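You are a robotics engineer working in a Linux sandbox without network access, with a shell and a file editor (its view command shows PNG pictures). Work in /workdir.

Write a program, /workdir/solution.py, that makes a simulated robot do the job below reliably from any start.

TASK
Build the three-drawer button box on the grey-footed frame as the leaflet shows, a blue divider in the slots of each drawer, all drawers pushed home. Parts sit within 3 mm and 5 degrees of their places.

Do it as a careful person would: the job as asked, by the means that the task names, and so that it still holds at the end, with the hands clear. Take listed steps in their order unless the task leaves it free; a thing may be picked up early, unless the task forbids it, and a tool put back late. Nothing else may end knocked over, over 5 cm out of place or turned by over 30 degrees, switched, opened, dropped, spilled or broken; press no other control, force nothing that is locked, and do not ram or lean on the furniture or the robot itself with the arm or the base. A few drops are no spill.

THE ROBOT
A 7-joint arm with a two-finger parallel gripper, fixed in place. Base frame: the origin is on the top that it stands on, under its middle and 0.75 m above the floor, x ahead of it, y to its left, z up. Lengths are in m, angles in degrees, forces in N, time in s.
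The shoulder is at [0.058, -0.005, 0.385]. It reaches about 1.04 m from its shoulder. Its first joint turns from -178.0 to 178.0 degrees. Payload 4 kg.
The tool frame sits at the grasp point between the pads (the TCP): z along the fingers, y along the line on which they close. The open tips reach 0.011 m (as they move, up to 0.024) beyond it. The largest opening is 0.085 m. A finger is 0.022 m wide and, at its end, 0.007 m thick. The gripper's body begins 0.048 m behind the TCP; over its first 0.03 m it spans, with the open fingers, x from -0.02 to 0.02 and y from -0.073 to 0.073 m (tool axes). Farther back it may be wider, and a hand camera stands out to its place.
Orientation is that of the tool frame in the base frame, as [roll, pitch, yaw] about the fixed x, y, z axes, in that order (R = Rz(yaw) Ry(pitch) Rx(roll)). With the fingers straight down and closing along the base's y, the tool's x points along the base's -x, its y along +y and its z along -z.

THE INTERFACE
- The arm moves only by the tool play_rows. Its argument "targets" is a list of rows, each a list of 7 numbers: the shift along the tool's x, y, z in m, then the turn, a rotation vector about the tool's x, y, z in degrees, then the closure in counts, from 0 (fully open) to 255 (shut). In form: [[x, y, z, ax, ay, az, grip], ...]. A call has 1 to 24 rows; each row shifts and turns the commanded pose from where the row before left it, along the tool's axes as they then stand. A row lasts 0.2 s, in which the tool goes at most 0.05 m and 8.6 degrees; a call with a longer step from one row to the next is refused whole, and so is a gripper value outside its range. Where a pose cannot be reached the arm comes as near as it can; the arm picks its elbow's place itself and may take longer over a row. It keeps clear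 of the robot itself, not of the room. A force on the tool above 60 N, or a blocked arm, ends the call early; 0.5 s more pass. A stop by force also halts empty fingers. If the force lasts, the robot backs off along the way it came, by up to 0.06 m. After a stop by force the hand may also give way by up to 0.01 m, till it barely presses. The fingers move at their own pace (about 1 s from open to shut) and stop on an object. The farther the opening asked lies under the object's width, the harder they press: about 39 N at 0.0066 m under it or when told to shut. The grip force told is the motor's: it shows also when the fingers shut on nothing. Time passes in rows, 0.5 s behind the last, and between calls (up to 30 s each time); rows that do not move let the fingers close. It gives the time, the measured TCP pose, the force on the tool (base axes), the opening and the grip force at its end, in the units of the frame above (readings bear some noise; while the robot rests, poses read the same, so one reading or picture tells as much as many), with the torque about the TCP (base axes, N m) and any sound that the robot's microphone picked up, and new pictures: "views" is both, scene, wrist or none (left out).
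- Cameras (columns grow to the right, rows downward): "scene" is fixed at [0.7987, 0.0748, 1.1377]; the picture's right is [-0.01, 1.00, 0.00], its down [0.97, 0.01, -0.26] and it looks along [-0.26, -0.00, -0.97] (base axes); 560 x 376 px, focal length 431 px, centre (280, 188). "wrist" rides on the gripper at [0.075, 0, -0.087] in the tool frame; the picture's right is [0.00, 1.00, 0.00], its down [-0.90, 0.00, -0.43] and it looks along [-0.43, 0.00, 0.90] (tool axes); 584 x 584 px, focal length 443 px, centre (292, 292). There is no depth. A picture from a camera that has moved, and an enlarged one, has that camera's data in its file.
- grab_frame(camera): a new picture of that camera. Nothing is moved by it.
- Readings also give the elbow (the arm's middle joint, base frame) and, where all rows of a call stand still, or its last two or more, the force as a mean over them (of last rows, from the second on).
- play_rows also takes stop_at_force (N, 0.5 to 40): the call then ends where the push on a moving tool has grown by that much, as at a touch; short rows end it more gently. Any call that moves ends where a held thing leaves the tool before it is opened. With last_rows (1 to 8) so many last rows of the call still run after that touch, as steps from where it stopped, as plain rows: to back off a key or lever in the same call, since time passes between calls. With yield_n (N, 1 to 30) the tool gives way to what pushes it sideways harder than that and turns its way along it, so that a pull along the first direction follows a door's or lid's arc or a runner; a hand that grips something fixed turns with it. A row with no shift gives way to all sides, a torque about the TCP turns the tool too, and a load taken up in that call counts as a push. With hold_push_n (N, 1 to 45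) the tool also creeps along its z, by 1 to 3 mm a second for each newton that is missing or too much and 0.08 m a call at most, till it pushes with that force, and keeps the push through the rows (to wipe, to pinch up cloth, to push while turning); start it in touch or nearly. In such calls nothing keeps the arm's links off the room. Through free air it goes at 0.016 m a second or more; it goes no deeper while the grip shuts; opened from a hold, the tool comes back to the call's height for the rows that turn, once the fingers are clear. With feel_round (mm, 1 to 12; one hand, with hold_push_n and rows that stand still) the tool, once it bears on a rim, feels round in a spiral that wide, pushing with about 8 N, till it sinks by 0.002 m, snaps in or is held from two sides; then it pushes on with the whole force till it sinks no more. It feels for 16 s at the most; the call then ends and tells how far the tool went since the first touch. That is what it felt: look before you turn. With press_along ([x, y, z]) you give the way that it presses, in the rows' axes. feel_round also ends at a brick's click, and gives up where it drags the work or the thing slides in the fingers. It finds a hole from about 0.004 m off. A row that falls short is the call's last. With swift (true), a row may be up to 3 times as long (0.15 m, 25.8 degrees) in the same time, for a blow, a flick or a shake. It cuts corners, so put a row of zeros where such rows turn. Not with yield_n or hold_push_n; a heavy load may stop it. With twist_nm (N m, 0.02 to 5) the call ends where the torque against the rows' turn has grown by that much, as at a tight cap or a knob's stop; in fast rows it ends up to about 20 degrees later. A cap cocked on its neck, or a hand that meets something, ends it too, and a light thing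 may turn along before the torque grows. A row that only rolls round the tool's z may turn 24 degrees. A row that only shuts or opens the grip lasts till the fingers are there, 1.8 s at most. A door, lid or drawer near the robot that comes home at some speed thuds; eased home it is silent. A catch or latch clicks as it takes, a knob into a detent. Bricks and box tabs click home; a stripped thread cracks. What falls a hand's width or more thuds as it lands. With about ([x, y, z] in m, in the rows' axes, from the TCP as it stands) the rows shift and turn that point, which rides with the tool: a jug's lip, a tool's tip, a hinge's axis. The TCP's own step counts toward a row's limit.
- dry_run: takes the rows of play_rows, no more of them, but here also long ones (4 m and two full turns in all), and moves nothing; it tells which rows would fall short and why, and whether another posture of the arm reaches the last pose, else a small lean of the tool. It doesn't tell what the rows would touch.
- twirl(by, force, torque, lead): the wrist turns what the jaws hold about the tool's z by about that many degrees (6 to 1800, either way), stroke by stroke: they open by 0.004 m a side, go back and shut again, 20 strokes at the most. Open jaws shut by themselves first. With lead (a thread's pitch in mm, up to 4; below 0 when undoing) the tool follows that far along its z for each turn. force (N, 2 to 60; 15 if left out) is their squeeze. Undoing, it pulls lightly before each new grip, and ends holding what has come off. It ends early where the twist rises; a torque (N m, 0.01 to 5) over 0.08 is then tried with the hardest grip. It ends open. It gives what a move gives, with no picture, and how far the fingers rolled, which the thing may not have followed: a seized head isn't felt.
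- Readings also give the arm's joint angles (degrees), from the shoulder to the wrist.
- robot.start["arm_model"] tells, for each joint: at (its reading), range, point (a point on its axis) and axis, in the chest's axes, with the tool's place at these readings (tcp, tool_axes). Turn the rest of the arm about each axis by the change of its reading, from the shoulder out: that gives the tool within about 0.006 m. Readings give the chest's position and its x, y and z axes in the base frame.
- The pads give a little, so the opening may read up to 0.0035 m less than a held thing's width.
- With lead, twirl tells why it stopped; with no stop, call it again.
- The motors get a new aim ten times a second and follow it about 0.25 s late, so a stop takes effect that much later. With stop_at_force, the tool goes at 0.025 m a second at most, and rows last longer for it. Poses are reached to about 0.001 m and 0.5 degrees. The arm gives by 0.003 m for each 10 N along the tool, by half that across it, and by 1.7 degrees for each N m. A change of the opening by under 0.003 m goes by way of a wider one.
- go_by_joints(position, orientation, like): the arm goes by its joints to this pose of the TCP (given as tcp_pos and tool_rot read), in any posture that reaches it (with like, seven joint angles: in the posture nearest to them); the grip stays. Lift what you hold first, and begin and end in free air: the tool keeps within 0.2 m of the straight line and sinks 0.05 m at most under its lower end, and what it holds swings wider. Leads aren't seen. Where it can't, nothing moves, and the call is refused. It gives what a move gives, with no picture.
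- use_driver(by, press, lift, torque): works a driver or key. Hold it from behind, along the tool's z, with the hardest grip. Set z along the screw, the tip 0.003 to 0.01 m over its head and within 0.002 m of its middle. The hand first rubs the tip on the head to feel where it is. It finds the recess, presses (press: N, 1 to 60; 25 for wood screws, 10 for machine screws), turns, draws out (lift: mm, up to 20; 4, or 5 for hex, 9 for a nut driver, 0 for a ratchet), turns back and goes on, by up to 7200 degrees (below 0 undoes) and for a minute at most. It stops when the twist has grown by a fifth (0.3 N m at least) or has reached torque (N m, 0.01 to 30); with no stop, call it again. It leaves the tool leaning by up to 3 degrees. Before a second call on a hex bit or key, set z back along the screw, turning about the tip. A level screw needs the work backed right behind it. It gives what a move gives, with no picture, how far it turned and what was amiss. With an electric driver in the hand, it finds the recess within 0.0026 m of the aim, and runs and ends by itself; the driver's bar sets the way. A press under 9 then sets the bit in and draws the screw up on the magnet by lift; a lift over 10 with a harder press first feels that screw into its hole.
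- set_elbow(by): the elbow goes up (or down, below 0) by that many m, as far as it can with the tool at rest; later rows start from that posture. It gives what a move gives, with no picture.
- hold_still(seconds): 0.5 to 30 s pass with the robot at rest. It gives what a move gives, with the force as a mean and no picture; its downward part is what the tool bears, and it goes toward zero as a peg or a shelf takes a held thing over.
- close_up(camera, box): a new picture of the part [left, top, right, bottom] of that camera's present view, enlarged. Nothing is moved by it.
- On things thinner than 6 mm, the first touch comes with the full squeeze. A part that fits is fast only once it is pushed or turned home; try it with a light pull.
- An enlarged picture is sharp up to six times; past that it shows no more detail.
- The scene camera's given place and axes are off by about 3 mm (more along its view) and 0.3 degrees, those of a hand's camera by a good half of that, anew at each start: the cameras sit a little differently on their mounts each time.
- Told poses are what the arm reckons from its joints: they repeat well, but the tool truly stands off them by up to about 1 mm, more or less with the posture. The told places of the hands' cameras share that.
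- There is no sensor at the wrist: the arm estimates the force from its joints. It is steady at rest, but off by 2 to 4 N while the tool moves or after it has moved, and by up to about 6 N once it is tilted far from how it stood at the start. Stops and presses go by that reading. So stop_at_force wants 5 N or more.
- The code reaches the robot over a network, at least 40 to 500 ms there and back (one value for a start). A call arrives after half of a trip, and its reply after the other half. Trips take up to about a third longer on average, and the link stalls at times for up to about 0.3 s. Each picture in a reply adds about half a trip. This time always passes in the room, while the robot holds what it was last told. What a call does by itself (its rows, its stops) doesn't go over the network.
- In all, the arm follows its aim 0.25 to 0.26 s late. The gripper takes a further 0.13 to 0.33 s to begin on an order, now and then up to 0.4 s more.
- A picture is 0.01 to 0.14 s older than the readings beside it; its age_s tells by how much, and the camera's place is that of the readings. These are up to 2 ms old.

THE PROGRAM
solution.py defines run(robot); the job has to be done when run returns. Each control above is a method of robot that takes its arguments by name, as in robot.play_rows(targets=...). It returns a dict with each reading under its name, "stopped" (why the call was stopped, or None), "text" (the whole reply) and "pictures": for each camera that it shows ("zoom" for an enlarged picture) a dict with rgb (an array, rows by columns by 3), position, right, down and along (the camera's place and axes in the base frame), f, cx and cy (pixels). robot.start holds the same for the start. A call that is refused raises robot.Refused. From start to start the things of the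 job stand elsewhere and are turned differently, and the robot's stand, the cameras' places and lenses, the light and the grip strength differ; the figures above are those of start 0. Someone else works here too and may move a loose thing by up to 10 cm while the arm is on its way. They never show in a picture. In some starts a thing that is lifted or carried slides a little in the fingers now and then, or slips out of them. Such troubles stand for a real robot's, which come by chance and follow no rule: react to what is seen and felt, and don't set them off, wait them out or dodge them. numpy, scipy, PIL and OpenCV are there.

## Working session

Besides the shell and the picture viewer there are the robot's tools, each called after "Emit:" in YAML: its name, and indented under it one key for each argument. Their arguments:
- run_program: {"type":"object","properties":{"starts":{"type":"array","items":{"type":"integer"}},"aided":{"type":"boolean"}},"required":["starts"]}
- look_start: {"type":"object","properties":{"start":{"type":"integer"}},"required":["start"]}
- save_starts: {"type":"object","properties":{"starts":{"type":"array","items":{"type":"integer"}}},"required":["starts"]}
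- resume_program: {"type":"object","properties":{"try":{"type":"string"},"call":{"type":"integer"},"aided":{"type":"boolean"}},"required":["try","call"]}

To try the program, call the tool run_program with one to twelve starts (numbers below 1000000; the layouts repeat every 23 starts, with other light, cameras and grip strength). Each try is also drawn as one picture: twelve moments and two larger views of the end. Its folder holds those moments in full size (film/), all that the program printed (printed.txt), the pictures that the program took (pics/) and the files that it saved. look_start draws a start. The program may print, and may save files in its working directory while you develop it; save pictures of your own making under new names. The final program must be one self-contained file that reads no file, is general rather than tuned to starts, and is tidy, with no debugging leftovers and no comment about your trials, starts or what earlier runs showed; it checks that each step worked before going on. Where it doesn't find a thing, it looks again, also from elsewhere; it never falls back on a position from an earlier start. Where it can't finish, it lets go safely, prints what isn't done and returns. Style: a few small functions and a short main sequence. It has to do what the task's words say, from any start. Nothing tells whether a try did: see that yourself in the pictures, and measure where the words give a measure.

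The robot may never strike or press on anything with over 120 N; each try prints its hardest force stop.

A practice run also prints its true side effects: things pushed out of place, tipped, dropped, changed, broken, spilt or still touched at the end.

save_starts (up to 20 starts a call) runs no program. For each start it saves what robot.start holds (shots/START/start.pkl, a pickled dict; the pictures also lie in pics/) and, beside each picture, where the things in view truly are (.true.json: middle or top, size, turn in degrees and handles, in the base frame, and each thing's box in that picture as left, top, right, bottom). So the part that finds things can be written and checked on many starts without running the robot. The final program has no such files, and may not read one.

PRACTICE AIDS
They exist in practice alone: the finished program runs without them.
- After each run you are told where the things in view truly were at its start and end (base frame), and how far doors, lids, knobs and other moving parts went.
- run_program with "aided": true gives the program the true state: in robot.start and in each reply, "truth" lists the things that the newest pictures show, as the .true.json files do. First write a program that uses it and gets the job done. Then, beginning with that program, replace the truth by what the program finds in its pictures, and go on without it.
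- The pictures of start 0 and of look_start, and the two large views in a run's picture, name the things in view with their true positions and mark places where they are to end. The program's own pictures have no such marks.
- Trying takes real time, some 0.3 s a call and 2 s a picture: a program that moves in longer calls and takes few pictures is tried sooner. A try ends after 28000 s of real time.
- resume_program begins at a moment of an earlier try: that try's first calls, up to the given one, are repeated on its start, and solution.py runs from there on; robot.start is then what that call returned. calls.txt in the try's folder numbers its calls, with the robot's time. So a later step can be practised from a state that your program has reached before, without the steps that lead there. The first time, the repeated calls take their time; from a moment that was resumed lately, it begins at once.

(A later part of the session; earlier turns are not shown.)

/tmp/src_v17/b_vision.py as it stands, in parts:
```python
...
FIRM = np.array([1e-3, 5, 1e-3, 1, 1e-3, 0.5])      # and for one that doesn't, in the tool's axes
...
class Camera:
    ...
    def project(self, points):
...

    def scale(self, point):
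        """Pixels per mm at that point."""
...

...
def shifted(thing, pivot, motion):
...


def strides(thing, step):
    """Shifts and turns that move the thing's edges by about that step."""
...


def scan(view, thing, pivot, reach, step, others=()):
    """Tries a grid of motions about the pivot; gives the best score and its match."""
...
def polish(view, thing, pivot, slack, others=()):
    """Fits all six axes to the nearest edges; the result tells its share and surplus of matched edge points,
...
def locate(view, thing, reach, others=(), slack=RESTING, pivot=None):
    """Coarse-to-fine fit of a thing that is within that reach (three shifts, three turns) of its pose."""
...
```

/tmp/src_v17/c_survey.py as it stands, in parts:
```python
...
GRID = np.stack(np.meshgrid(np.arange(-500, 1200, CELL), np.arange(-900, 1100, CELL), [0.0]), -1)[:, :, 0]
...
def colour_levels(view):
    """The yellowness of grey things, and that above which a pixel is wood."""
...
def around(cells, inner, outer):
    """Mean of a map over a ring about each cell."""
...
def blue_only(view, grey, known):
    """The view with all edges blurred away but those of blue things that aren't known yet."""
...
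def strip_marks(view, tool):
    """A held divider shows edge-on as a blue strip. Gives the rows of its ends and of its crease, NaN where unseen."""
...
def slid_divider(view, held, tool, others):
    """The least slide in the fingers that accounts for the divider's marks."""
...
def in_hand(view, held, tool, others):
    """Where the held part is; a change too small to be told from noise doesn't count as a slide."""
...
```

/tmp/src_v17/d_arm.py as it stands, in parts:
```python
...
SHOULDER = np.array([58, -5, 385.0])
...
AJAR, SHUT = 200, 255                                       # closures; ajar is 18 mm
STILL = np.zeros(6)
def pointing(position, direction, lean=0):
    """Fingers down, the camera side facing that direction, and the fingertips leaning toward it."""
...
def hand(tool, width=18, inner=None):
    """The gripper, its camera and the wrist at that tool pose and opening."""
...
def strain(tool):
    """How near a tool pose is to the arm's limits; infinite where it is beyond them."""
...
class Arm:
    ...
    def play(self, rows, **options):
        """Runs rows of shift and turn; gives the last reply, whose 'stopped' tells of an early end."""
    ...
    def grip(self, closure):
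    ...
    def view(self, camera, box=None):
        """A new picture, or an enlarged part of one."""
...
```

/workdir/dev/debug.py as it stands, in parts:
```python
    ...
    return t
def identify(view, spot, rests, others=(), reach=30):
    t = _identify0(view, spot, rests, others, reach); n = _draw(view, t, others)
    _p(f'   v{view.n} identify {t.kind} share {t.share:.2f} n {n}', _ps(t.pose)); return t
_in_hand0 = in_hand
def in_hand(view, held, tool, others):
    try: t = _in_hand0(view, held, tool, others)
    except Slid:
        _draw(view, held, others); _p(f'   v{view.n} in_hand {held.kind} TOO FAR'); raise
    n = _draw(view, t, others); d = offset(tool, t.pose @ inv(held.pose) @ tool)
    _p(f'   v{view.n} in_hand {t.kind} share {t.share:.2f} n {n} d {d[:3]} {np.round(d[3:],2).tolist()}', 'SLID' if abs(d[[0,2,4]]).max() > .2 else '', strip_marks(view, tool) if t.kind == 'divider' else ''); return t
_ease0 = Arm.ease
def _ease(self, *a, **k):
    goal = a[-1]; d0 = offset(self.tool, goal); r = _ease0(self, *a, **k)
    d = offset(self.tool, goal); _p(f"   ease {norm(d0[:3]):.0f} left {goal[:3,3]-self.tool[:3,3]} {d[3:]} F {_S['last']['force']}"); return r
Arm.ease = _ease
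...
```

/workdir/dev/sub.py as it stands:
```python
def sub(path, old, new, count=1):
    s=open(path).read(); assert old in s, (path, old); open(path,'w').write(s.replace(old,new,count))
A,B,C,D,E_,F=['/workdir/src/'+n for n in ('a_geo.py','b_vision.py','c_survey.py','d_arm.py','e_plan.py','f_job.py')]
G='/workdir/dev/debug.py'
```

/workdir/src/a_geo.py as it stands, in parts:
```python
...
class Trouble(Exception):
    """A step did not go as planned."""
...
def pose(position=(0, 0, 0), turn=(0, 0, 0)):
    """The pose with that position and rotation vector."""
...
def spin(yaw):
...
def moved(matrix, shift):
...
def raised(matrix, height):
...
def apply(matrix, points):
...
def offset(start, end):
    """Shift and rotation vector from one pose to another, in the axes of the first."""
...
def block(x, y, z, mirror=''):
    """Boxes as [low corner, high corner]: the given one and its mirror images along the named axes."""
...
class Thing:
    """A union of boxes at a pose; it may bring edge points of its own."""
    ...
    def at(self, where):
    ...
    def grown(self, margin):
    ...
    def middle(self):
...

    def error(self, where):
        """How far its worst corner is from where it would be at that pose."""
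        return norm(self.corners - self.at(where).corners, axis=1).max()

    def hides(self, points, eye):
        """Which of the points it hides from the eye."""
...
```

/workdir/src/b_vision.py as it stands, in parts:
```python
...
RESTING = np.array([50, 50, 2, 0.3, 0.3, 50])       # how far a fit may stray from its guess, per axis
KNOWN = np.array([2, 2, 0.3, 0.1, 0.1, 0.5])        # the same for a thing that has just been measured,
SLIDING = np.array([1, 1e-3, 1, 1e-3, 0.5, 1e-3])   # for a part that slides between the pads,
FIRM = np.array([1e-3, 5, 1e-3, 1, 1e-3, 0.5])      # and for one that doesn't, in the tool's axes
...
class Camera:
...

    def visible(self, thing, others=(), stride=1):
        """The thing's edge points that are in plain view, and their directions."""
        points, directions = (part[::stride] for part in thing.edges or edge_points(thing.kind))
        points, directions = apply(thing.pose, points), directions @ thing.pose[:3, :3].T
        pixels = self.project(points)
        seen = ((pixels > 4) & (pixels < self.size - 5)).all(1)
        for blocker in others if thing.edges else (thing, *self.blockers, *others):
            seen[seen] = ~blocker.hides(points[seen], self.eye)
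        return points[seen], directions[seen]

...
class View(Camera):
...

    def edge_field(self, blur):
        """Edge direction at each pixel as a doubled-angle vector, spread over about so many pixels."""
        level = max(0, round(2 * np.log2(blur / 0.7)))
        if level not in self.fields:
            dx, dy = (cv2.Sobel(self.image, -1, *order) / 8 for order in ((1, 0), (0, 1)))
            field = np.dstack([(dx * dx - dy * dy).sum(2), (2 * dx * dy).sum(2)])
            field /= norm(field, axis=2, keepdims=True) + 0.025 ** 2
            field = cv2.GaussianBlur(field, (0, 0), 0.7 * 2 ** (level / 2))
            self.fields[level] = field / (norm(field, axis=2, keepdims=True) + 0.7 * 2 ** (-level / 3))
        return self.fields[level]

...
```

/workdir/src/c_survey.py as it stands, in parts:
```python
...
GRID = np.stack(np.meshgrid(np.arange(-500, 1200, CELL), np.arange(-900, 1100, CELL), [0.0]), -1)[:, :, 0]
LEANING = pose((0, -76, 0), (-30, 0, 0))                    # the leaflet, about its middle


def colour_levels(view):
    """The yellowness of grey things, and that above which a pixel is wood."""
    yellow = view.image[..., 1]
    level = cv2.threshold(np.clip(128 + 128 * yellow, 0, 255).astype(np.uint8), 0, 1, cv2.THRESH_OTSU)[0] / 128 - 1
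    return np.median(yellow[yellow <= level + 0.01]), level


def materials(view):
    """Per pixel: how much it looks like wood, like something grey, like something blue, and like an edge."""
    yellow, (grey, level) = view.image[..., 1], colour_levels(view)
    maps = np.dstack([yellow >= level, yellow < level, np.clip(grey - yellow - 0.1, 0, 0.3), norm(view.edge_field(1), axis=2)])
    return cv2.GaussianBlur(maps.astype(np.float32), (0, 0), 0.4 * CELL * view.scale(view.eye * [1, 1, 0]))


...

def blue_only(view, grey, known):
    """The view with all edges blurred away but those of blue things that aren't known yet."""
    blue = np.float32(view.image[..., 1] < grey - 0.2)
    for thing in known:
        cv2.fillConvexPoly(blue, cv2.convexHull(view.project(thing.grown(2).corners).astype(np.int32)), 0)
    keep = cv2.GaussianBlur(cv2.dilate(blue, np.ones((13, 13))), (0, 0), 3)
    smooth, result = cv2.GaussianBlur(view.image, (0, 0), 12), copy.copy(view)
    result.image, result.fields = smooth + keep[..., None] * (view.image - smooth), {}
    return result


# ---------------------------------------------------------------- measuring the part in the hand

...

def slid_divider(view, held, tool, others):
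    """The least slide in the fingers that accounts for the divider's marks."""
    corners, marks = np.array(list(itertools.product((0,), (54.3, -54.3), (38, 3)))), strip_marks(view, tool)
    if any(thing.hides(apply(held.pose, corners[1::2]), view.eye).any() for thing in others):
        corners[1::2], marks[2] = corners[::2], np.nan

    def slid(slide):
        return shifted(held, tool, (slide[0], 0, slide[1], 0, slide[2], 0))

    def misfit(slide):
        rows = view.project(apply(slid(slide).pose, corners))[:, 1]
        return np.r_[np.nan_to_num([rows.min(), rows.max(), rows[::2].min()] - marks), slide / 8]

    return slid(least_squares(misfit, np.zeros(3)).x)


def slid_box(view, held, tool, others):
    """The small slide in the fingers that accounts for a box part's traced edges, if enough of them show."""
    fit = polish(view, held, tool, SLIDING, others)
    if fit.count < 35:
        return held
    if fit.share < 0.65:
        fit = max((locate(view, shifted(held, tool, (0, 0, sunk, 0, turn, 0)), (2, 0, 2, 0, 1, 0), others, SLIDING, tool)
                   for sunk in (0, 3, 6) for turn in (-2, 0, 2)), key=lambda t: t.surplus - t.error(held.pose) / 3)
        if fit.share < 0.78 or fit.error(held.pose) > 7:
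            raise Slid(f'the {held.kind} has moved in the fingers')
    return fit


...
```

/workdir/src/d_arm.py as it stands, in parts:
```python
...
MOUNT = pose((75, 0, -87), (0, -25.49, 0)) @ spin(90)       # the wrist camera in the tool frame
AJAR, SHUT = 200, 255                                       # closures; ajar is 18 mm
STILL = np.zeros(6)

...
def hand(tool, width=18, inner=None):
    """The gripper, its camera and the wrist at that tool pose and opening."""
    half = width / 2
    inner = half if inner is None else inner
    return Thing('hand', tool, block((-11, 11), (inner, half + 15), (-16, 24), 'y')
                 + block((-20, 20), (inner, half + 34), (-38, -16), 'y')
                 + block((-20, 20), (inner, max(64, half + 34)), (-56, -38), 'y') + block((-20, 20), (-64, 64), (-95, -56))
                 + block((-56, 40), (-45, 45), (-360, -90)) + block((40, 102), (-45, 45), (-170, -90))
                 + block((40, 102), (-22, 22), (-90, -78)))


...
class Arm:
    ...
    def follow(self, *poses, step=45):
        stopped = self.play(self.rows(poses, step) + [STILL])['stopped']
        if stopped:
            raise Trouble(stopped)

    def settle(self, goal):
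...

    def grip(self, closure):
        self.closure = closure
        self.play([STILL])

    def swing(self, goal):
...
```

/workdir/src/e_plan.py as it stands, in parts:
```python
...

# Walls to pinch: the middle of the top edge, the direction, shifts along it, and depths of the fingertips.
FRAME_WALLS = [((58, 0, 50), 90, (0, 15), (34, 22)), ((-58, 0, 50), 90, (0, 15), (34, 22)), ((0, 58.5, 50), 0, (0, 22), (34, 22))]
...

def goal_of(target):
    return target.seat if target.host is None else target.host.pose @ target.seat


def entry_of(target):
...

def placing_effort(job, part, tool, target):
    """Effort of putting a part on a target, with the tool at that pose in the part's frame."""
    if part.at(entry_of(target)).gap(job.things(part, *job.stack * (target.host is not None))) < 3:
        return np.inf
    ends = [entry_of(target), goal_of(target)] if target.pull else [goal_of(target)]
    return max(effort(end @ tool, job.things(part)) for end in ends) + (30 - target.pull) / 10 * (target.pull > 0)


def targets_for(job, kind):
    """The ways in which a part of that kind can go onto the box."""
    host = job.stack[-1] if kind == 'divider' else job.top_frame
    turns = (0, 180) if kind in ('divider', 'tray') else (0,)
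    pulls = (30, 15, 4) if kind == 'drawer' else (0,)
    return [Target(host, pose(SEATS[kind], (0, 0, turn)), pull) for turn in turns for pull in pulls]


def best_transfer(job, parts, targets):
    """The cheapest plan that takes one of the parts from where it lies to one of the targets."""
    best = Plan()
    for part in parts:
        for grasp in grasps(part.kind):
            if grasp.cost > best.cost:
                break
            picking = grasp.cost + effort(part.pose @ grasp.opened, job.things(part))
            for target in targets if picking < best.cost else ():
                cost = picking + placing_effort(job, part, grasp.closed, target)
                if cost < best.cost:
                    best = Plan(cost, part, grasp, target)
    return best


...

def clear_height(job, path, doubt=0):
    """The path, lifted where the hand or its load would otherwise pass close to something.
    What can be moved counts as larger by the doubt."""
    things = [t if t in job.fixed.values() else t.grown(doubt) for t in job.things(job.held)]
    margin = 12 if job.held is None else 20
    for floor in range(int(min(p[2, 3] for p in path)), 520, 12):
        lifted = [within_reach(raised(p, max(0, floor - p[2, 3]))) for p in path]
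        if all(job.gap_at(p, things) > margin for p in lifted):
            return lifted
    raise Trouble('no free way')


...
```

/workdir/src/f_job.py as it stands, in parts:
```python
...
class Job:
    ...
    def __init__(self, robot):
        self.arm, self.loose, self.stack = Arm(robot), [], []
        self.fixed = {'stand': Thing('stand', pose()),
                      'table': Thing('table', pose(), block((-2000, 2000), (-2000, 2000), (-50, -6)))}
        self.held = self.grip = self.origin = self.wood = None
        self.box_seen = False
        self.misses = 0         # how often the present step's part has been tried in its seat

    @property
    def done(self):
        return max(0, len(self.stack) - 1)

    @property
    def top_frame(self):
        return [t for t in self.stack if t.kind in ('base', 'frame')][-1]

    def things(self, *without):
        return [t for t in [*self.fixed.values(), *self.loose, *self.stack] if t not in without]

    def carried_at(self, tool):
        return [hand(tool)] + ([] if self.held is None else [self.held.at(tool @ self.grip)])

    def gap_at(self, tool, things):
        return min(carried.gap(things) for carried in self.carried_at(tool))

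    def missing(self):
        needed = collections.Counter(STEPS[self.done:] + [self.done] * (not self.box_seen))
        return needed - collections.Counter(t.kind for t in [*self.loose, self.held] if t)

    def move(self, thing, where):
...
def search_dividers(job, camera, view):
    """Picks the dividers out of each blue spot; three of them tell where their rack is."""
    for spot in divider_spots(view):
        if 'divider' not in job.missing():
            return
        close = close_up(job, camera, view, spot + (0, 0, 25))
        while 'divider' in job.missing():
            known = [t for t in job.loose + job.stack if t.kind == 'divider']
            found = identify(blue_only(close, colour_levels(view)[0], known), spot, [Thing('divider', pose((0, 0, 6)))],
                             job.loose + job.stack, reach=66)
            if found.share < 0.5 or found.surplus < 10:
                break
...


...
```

View /tmp/m111.png

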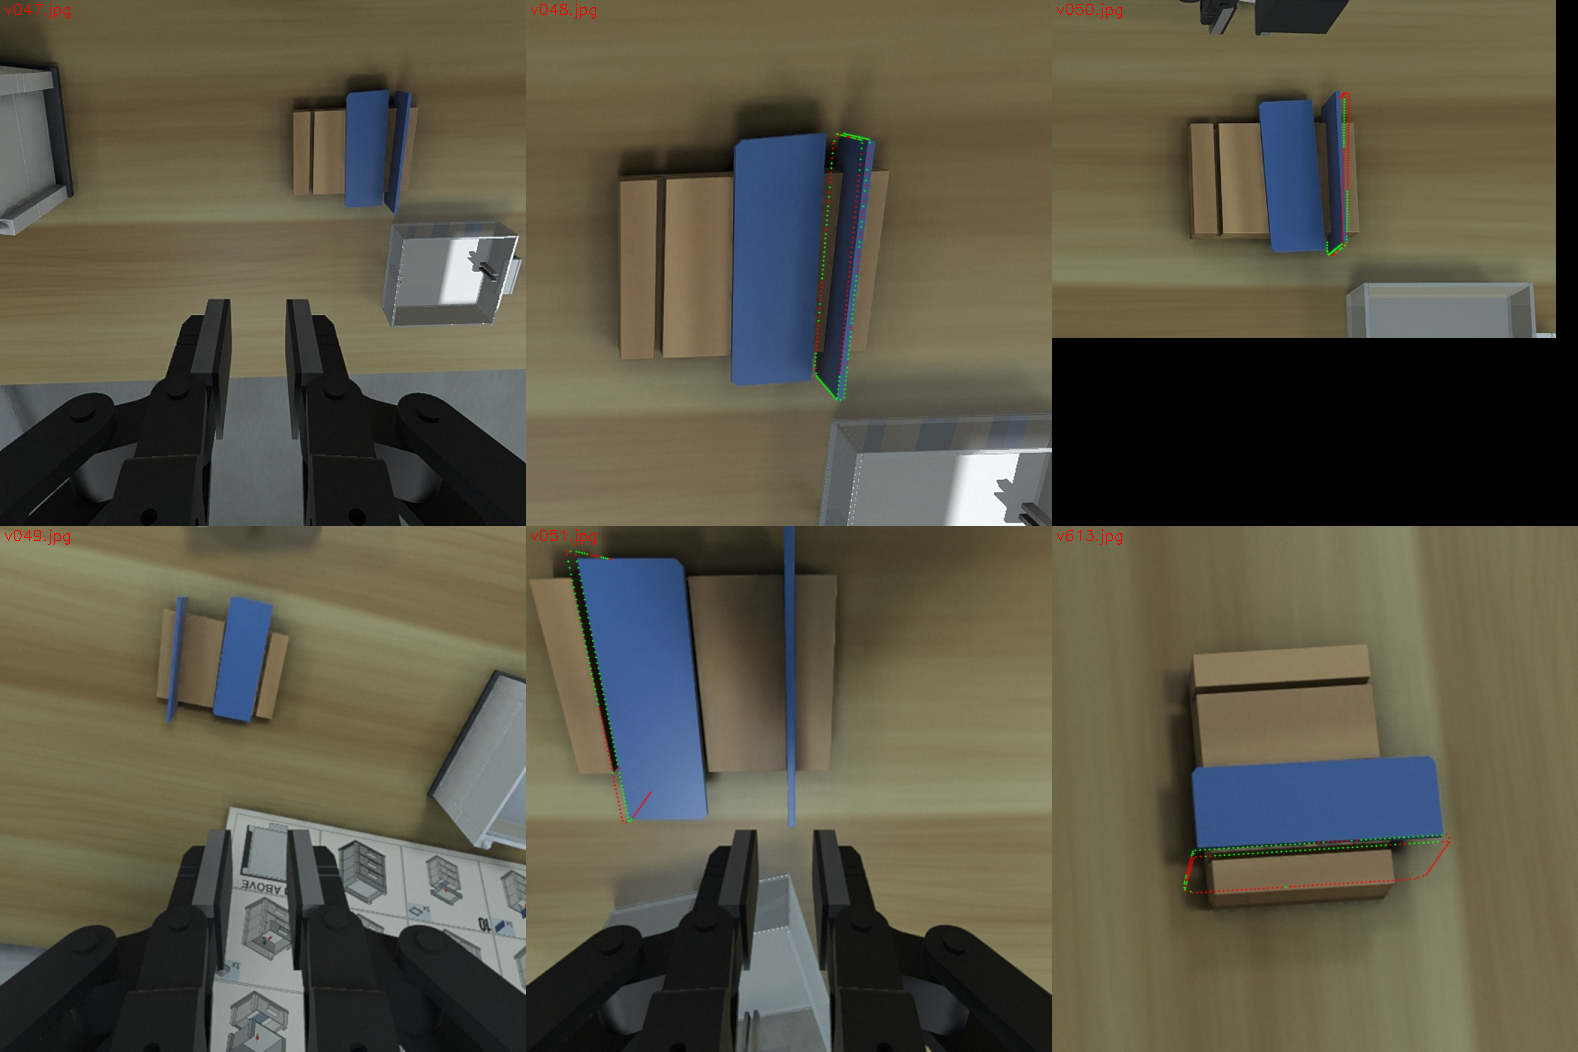

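View /tmp/m112.png

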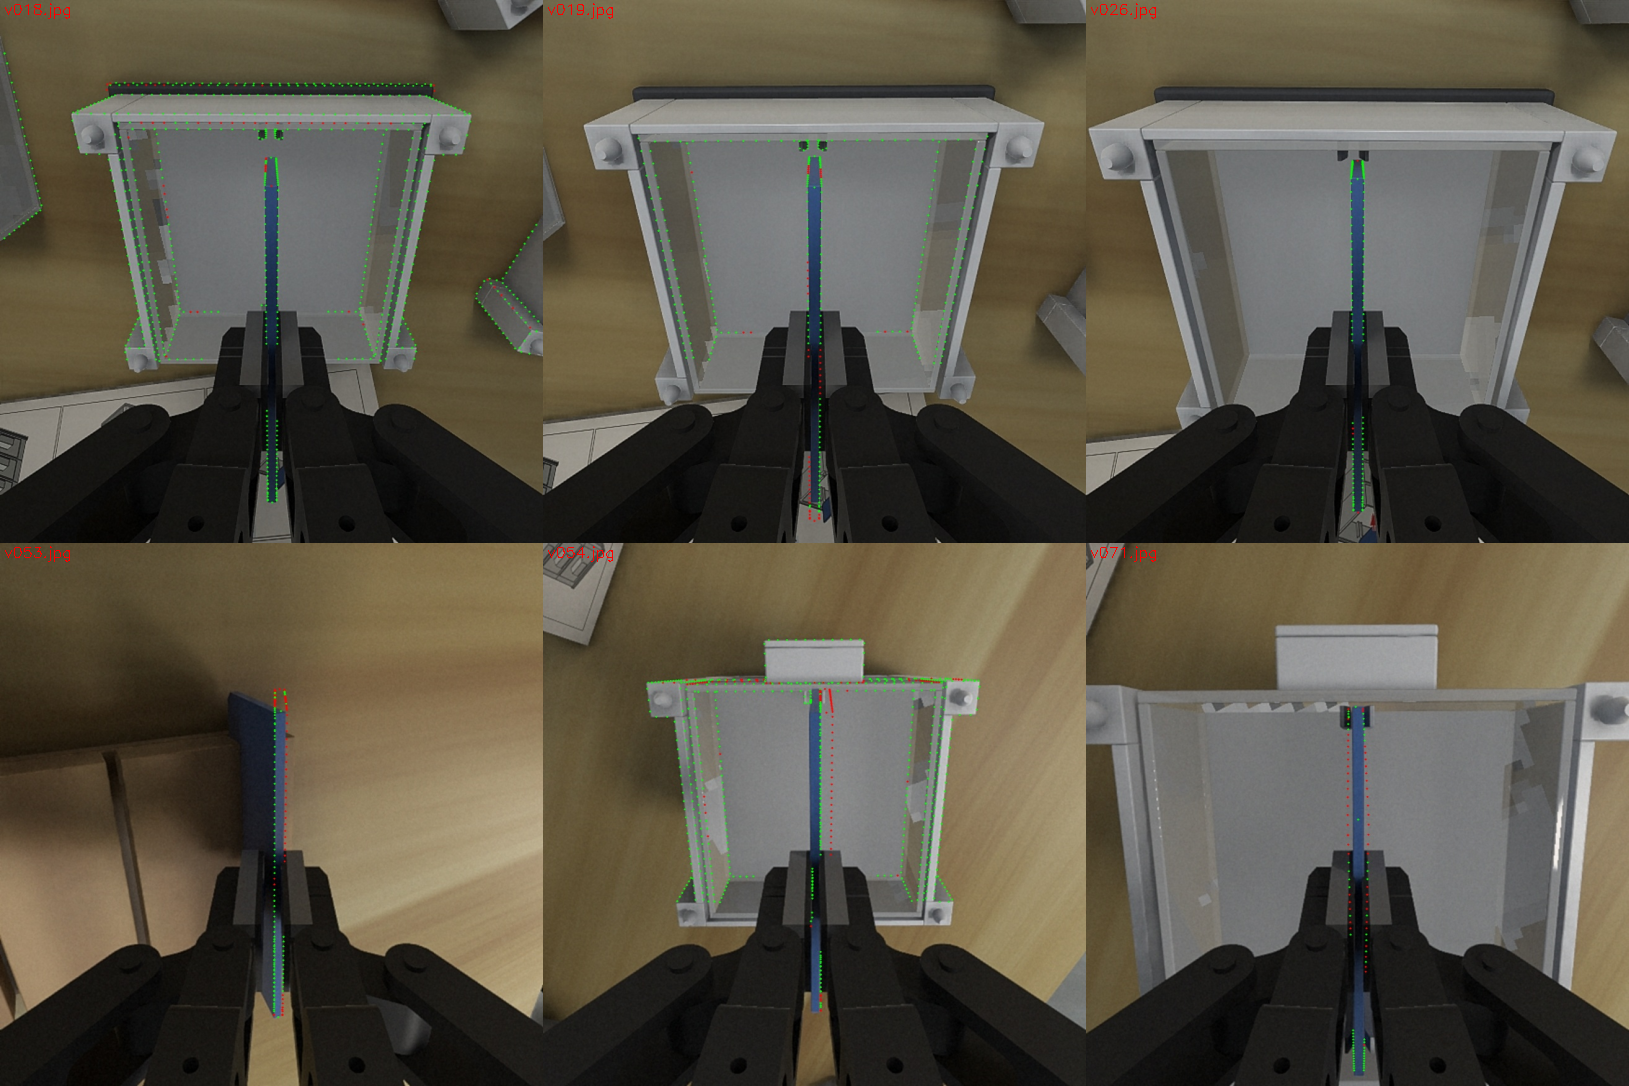

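```bash
cd /workdir && cp -r src /tmp/src_v18 && cat > /tmp/ed.py <<'EOF'
exec(open('dev/sub.py').read())
def cut(path, start, end, new):
    s=open(path).read(); a=s.index(start); b=s.index(end,a) if end else len(s); open(path,'w').write(s[:a]+new+s[b:])

# ---- geometry
sub(A,'''    def error(self, where):''','''    @property
    def upright(self):
        return self.pose[2, 2] > 0.999

    def turned(self, turn):
        """The thing turned about its middle, by a rotation vector in its own axes."""
        other = self.at(self.pose @ pose(turn=turn))
        return other.at(moved(other.pose, self.middle - other.middle))

    def resting(self, spot):
        """The thing with its middle over the spot and its lowest corner at the spot's height."""
        return self.at(moved(self.pose, np.subtract(spot, (*self.middle[:2], self.corners[:, 2].min()))))

    def error(self, where):''')

# ---- vision
sub(B,'''KNOWN = np.array([2, 2, 0.3, 0.1, 0.1, 0.5])        # the same for a thing that has just been measured,
''','''FALLEN = np.array([50, 50, 50, 20, 20, 20])         # the same for a thing that may lie at a slant,
KNOWN = np.array([2, 2, 0.3, 0.1, 0.1, 0.5])        # for one that has just been measured,
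''')
sub(B,'''    def visible(self, thing''','''    def outline(self, thing):
        """Which pixels lie within the thing's outline."""
        vertices = apply(thing.pose, [vertex for box in thing.boxes for vertex in itertools.product(*box.T)])
        hull = cv2.convexHull(np.int32(16 * self.project(vertices)))
        return cv2.fillConvexPoly(np.zeros(self.size[::-1], np.uint8), hull, 1, shift=4) > 0

    def visible(self, thing''')
sub(B,'''    def edge_field(self, blur):''','''    @functools.cached_property
    def levels(self):
        """The yellowness of grey things, and that above which a pixel is wood."""
        yellow = self.image[..., 1]
        level = cv2.threshold(np.uint8(np.clip(128 + 128 * yellow, 0, 255)), 0, 1, cv2.THRESH_OTSU)[0] / 128 - 1
        return np.median(yellow[yellow <= level + 0.01]), level

    @property
    def blue(self):
        return self.image[..., 1] < self.levels[0] - 0.2

    def edge_field(self, blur):''')
cut(B,'def identify(',None,'''def locate_fallen(view, thing, others=()):
    """Fits a thing that may lie at a slant: by turns its place in the picture, and its depth and slant."""
    step, pivot = 5, pose(thing.middle)
    pivot[:3, :3] = Rotation.align_vectors([view.eye - thing.middle], [(0, 0, 1)])[0].as_matrix()
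    while step > max(0.5, 1 / view.scale(thing.middle)):
        for counts in 2 * [(2, 2, 0, 0, 0, 2), (0, 0, 4, 3, 3, 0)]:
            thing = scan(view, thing, pivot, strides(thing, step) * counts, step, others)[1]
        step /= 1.7
    return polish(view, thing, pivot, FALLEN, others)


def guesses(view, spot, rests, others, reach, count):
    """The best rough matches near a spot on the table among things at rest, each tried at every yaw."""
    turned = [thing.at(pose((*spot[:2], 0), (0, 0, yaw)) @ thing.pose) for thing in rests for yaw in range(0, 360, 15)]
    found = [scan(view, t, pose(t.middle), (reach, reach, 0, 0, 0, 6), min(reach / 7, 6), others) for t in turned]
    return [thing for _, thing in sorted(found, key=lambda pair: -pair[0])[:count]]


def identify(view, spot, rests, others=(), reach=30):
    """The best fit near a spot among things that stand upright."""
    fine = min(2 * reach / 7, 12)
    fits = [locate(view, guess, strides(guess, fine) * [1, 1, 0, 0, 0, 1], others)
            for thing in rests for guess in guesses(view, spot, [thing], others, reach, 4)]
    return max(fits, key=lambda t: t.surplus)
''')

# ---- survey
cut(C,'def colour_levels','def materials','')
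s=open(C).read().replace('colour_levels(view)','view.levels'); open(C,'w').write(s)
sub(C,'''LEANING = pose((0, -76, 0), (-30, 0, 0))                    # the leaflet, about its middle
''','''LEANING = pose((0, -76, 0), (-30, 0, 0))                    # the leaflet, about its middle
BOX_SLANTS = [apply(spin(yaw), (slant, 0, 0)) for slant in (11, 24) for yaw in range(0, 360, 45)]
DIVIDER_SLANTS = [(0, 30, 0), (0, 50, 0), (0, 70, 0), (0, 90, 0), (14, 90, 14), (-14, 90, -14)]
''')
cut(C,'def blue_only','# ---------------------------------------------------------------- measuring the part','''def blue_only(view, known):
    """The view with all edges blurred away but those of blue things that aren't known yet."""
    blue = functools.reduce(lambda rest, thing: rest & ~view.outline(thing.grown(2)), known, view.blue)
    keep = cv2.GaussianBlur(cv2.dilate(np.float32(blue), np.ones((13, 13))), (0, 0), 3)
    smooth, result = cv2.GaussianBlur(view.image, (0, 0), 12), copy.copy(view)
    result.image, result.fields = smooth + keep[..., None] * (view.image - smooth), {}
    return result


def blueness(view, thing):
    inside = view.outline(thing)
    return np.sum(view.blue & inside) / (inside.sum() + 1)


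def settled(view, thing):
    """A fallen part's fit, made level if it nearly is; a divider's cut corners tell which way round it lies."""
    up = thing.pose[2, :3]
    turn = np.degrees(np.cross(np.round(up), up))
    result = thing.turned(turn) if abs(up).max() > 0.999 else thing
    if thing.kind == 'divider':
        flipped = thing.turned((180, 0, 0))
        if (up[2] < 0) if abs(up[2]) > 0.9 else blueness(view, flipped) > blueness(view, thing):
            result = result.turned((180, 0, 0))
    result.share, result.surplus = thing.share, thing.surplus
    return result


def identify_fallen(view, spot, kind, others, reach):
    """The best fit near a spot for a part that lies flat or at a slant."""
    part = Thing(kind, pose())
    slants, height = (DIVIDER_SLANTS, 9) if kind == 'divider' else (BOX_SLANTS, 0)
    rests = [part.turned(slant).resting((0, 0, height)) for slant in slants]
    fits = [locate_fallen(view, guess, others) for guess in guesses(view, spot, rests, others, reach, 8)]
    return settled(view, max(fits, key=lambda t: t.surplus))


''')
cut(C,'def slid_divider','def slid_box','''def slid_divider(view, held, tool, others):
    """The least slide in the fingers that accounts for the divider's marks, unless two of them are where they were."""
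    corners, marks = np.array(list(itertools.product((0,), (54.3, -54.3), (38, 3)))), strip_marks(view, tool)
    if any(thing.hides(apply(held.pose, corners[1::2]), view.eye).any() for thing in others):
        corners[1::2], marks[2] = corners[::2], np.nan

    def slid(slide):
        return shifted(held, tool, (slide[0], 0, slide[1], 0, slide[2], 0))

    def misses(slide):
        rows = view.project(apply(slid(slide).pose, corners))[:, 1]
        return [rows.min(), rows.max(), rows[::2].min()] - marks

    if np.sum(abs(misses(np.zeros(3))) < 1.6) >= 2:
        return held
    return slid(least_squares(lambda slide: np.r_[np.nan_to_num(misses(slide)), slide / (4, 8, 8)], np.zeros(3)).x)


''')
cut(C,'def in_hand',None,'''def in_hand(view, held, tool, others):
    """Where the held part is. A slide counts if it is too large for noise and suits the part's edges as well."""
    divider = held.kind == 'divider'
    firm = locate(view, held, (0, 3 * divider, 0, 0, 0, 0), others, FIRM, tool)
    slid = (slid_divider if divider else slid_box)(view, firm, tool, others)
    if slid.error(firm.pose) < (1.3 if divider else 0.6):
        return firm
    slid = polish(view, slid, tool, FIRM, others)
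    return slid if slid.share > firm.share - 0.06 else firm
''')

# ---- arm
sub(D,'''AJAR, SHUT = 200, 255                                       # closures; ajar is 18 mm
''','''PLAY = 15                                                   # how much wider than a part the fingers open
''')
sub(D,'''    return Thing('hand', tool, block((-11, 11), (inner, half + 15), (-16, 24), 'y')''',
'''    return Thing('hand', tool, block((-11, 11), (inner, half + 15), (-16, min(24, 27.6 - width / 5)), 'y')''')
sub(D,'''        stopped = self.play(self.rows(poses, step) + [STILL])['stopped']
        if stopped:
            raise Trouble(stopped)
''','''        stopped = self.play(self.rows(poses, step) + [STILL])['stopped']
        if stopped or norm(offset(self.tool, poses[-1])[:3]) > 25:
            raise Trouble(stopped or 'the arm did not get there')
''')
sub(D,'''    def grip(self, closure):
        self.closure = closure
        self.play([STILL])
''','''    def grip(self, width):
        closure = int(np.clip(255 - 3 * width, 0, 255))
        if closure != self.closure:
            self.closure = closure
            self.play([STILL])

    def release(self):
        if self.closure == 255:
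            self.grip(max(self.width, 3) + PLAY)
''')

# ---- planning
cut(E_,'# Walls to pinch','def goal_of','''Wall = collections.namedtuple('Wall', 'middle along shifts depths side width', defaults=(0, 3))
Grasp = collections.namedtuple('Grasp', 'cost opened closed roll width')    # the tool in the part's frame
Target = collections.namedtuple('Target', 'host seat pull', defaults=(0,))  # a drawer goes in `pull` short of its seat
Plan = collections.namedtuple('Plan', 'cost part grasp target', defaults=(np.inf, None, None, None))

# Walls to pinch: the middle of the edge, its direction, shifts along it, depths of the fingertips, the side to come from.
FRAME_WALLS = [Wall((x, y, 50), 90 * (y == 0), (0, 22 if y else 15), (34, 22)) for x, y in ((58, 0), (-58, 0), (0, 58.5))]
WALLS = {
    'frame': FRAME_WALLS,
    'base': FRAME_WALLS,
    'tray': [Wall((x, y, 26), 90 * (y == 0), (0, 20), (18,)) for x, y in ((58, 0), (-58, 0), (0, 58.5), (0, -58.5))],
    'drawer': [Wall((0, -56.5, 43), 0, (37, 34), (23, 17)), Wall((0, 56.5, 43), 0, (24,), (23,)),
               Wall((53.5, 0, 43), 90, (0, 25), (23,)), Wall((-53.5, 0, 43), 90, (0, 25), (23,))],
    'divider': [Wall((0, 0, 38), 90, (0, 20, 32), (21, 14, 9)), Wall((0, 0, 0), 90, (0, 32), (14,), 180),
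                *(Wall((side / 60, 0, 19), 90, (0, 15, 32), (5.2, 3.7), side, 38) for side in (90, -90))],
}
# How a divider can be set down, from the best: on its long edge, on an end, flat, or flat from a little height.
DIVIDER_RESTS = [((0, 0, 0), 0), ((90, 0, 0), 0), ((-90, 0, 0), 0),
                 ((0, 90, 0), 0), ((0, -90, 0), 0), ((0, 90, 0), 18), ((0, -90, 0), 18)]


@functools.cache
def grasps(kind):
    """Ways to pinch a part. For more reach the hand may lean along the wall, or across it, which tips
    the part up as the fingers close; a divider that is taken by its two long edges stays as it lies."""
    found, part = [], Thing(kind, pose())
    for wall in WALLS[kind]:
        for shift, depth, turn, lean in itertools.product(sorted({*wall.shifts, *np.negative(wall.shifts)}), wall.depths,
                                                          (0, 180), (0, 15, -15, 30, -30, 45, -45)):
            pinch = (pose(wall.middle, (0, 0, wall.along)) @ pose(turn=(wall.side, 0, 0))
                     @ pose((shift, 0, -depth / 2), (0, 0, turn)))
            tool = pointing((0, 0, -depth / 2), 0, lean)
            tool = moved(tool, (-14 * tool[0, 2], 0, 11 * abs(tool[2, 0]) - 24 * tool[2, 2]))
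            if hand(pinch @ tool, wall.width + PLAY, wall.width / 2 + 1).grown((2, 0, 2)).gap([part]) < 0.2:
                continue
            cost = abs(lean) / 15 + abs(abs(shift) - wall.shifts[0]) / 20 + (wall.depths[0] - depth) / 4
            cost += 1.5 * (shift * np.cos(np.radians(turn)) > 20)       # the camera would look past its end
            for roll in (0, 10, -10, 20, -20, 28, -28):
                sunk = abs(np.sin(np.radians(roll))) * (wall.width - 3) / 2
                opened = pinch @ pose(turn=(roll, 0, 0)) @ raised(tool, -sunk)
                closed = opened if sunk else pinch @ tool
                tips_up = (opened @ inv(closed))[2, 3] > 0 or kind == 'divider'
                if not roll or tips_up and hand(opened, wall.width + PLAY).gap([part]) > 1.5:
                    found.append(Grasp(cost + abs(roll) * 0.6, opened, closed, abs(roll), wall.width))
    return sorted(found, key=lambda grasp: grasp.cost)


def effort(tool, width, things):
    """How awkward it is to come down to a tool pose among those things; infinite where it can't be done."""
    cost = strain(tool) + strain(raised(tool, 60)) if tool[2, 2] < -0.6 else np.inf
    if cost == np.inf:
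        return cost
    gap = min(hand(raised(tool, height), width + PLAY, 1.5).gap(things) for height in (0, 60, 130))
    return cost + 10 / gap if gap > 2 else np.inf


''')
cut(E_,'def placing_effort','def targets_for','''def placing_effort(job, part, tool, width, target):
    """Effort of putting a part on a target, with the tool at that pose in the part's frame."""
    ends = [entry_of(target), goal_of(target)] if target.pull else [goal_of(target)]
    cost = max(effort(end @ tool, width, job.things(part)) for end in ends) + (30 - target.pull) / 10 * (target.pull > 0)
    others = job.things(part, *job.stack * (target.host is not None))
    return cost if cost < np.inf and part.at(entry_of(target)).gap(others) > 3 else np.inf


''')
cut(E_,'def best_transfer','def clear_height','''def picks(job, part):
    """The grasps by which a part can be taken as it lies, each with its cost."""
    things = job.things(part)
    for grasp in grasps(part.kind):
        cost = grasp.cost + effort(part.pose @ grasp.opened, grasp.width, things)
        if cost < np.inf:
            yield Plan(cost, part, grasp)


def best_transfer(job, starts, targets):
    """The cheapest plan that goes on from one of the picks, given by rising grasp cost, to one of the targets."""
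    best = Plan()
    for cost, part, grasp, _ in starts:
        if grasp.cost > best.cost:
            break
        for target in targets if cost < best.cost else ():
            plan = Plan(cost + placing_effort(job, part, grasp.closed, grasp.width, target), part, grasp, target)
            best = cheapest([best, plan])
    return best


def cheapest(plans):
    return min([Plan(), *plans], key=lambda plan: plan.cost)


def direct_plan(job, kind, more_targets=()):
    targets = [*targets_for(job, kind), *more_targets]
    return cheapest(best_transfer(job, picks(job, part), targets) for part in job.loose if part.kind == kind)


def free_spots(job, part):
    """A few spots of bare table, apart from each other, with room for the part; the handiest first."""
    cells = GRID[::2, ::2][around(job.wood, 0, 88)[::2, ::2] > 0.95]
    awkward = abs(norm((cells - SHOULDER)[:, :2], axis=1) - 480) + norm(cells - job.stack[0].middle, axis=1) / 3
    things, spots = job.things(part, job.fixed['table']), []
    room = 40 if part.kind == 'divider' else 12
    for spot in cells[np.argsort(awkward)]:
        if len(spots) < 5 and all(norm(spot - other) > 70 for other in spots):
            if all(part.at(spin(yaw)).resting(spot).gap(things) > room for yaw in (0, 45, 90, 135)):
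                spots.append(spot)
    return spots


def rests_at(part, spots):
    """Targets that set a part down at those spots: one list for each way in which it can rest, from the best."""
    return [[Target(None, part.at(spin(yaw) @ pose(turn=turn)).resting(spot + (0, 0, height)).pose)
             for spot in spots for yaw in range(0, 360, 45)]
            for turn, height in DIVIDER_RESTS[:None if part.kind == 'divider' else 1]]


def detour_plan(job, kind):
    """A plan that sets down the part itself, a neighbour or the bare base elsewhere, so that the step can be done.
    For a fallen divider it is enough that it can go on from there to a better way of resting."""
    def cost_with(part, where, more_targets=()):
        here, part.pose = part.pose, where
        cost, part.pose = direct_plan(job, kind, more_targets).cost, here
        return cost

    movable = sorted((t for t in job.loose if t.kind != 'divider'), key=lambda t: norm(t.middle - job.stack[0].middle))
    in_the_way = [t for t in movable if cost_with(t, raised(t.pose, 2000)) < np.inf]
    for part in in_the_way + [t for t in job.loose if t.kind == kind] + job.stack * (job.done == 0):
        starts = list(picks(job, part))
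        for rank, targets in enumerate(rests_at(part, free_spots(job, part)) * bool(starts)):
            plans = []
            for target in targets:
                plan = best_transfer(job, starts, [target])
                if plan.part is not None and sum(p.cost < np.inf for p in plans) < 6:
                    spot = part.at(target.seat).middle * (1, 1, 0)
                    better = itertools.chain(*rests_at(part, [spot])[:rank if rank < 2 else 1 if rank < 3 else 3])
                    plans.append(plan._replace(cost=plan.cost + cost_with(part, target.seat, better)))
            if cheapest(plans).part is not None:
                return cheapest(plans)
    return Plan()


''')
EOF
python3 /tmp/ed.py; grep -n "colour_levels\|AJAR\|SHUT\|free_places" src/*.py
```

```text
src/f_job.py:94:            found = identify(blue_only(close, colour_levels(view)[0], known), spot, [Thing('divider', pose((0, 0, 6)))],
src/f_job.py:191:    arm.grip(SHUT)
src/f_job.py:201:    arm.grip(AJAR)
src/f_job.py:222:    job.arm.grip(AJAR)
src/f_job.py:316:        arm.grip(AJAR)
```

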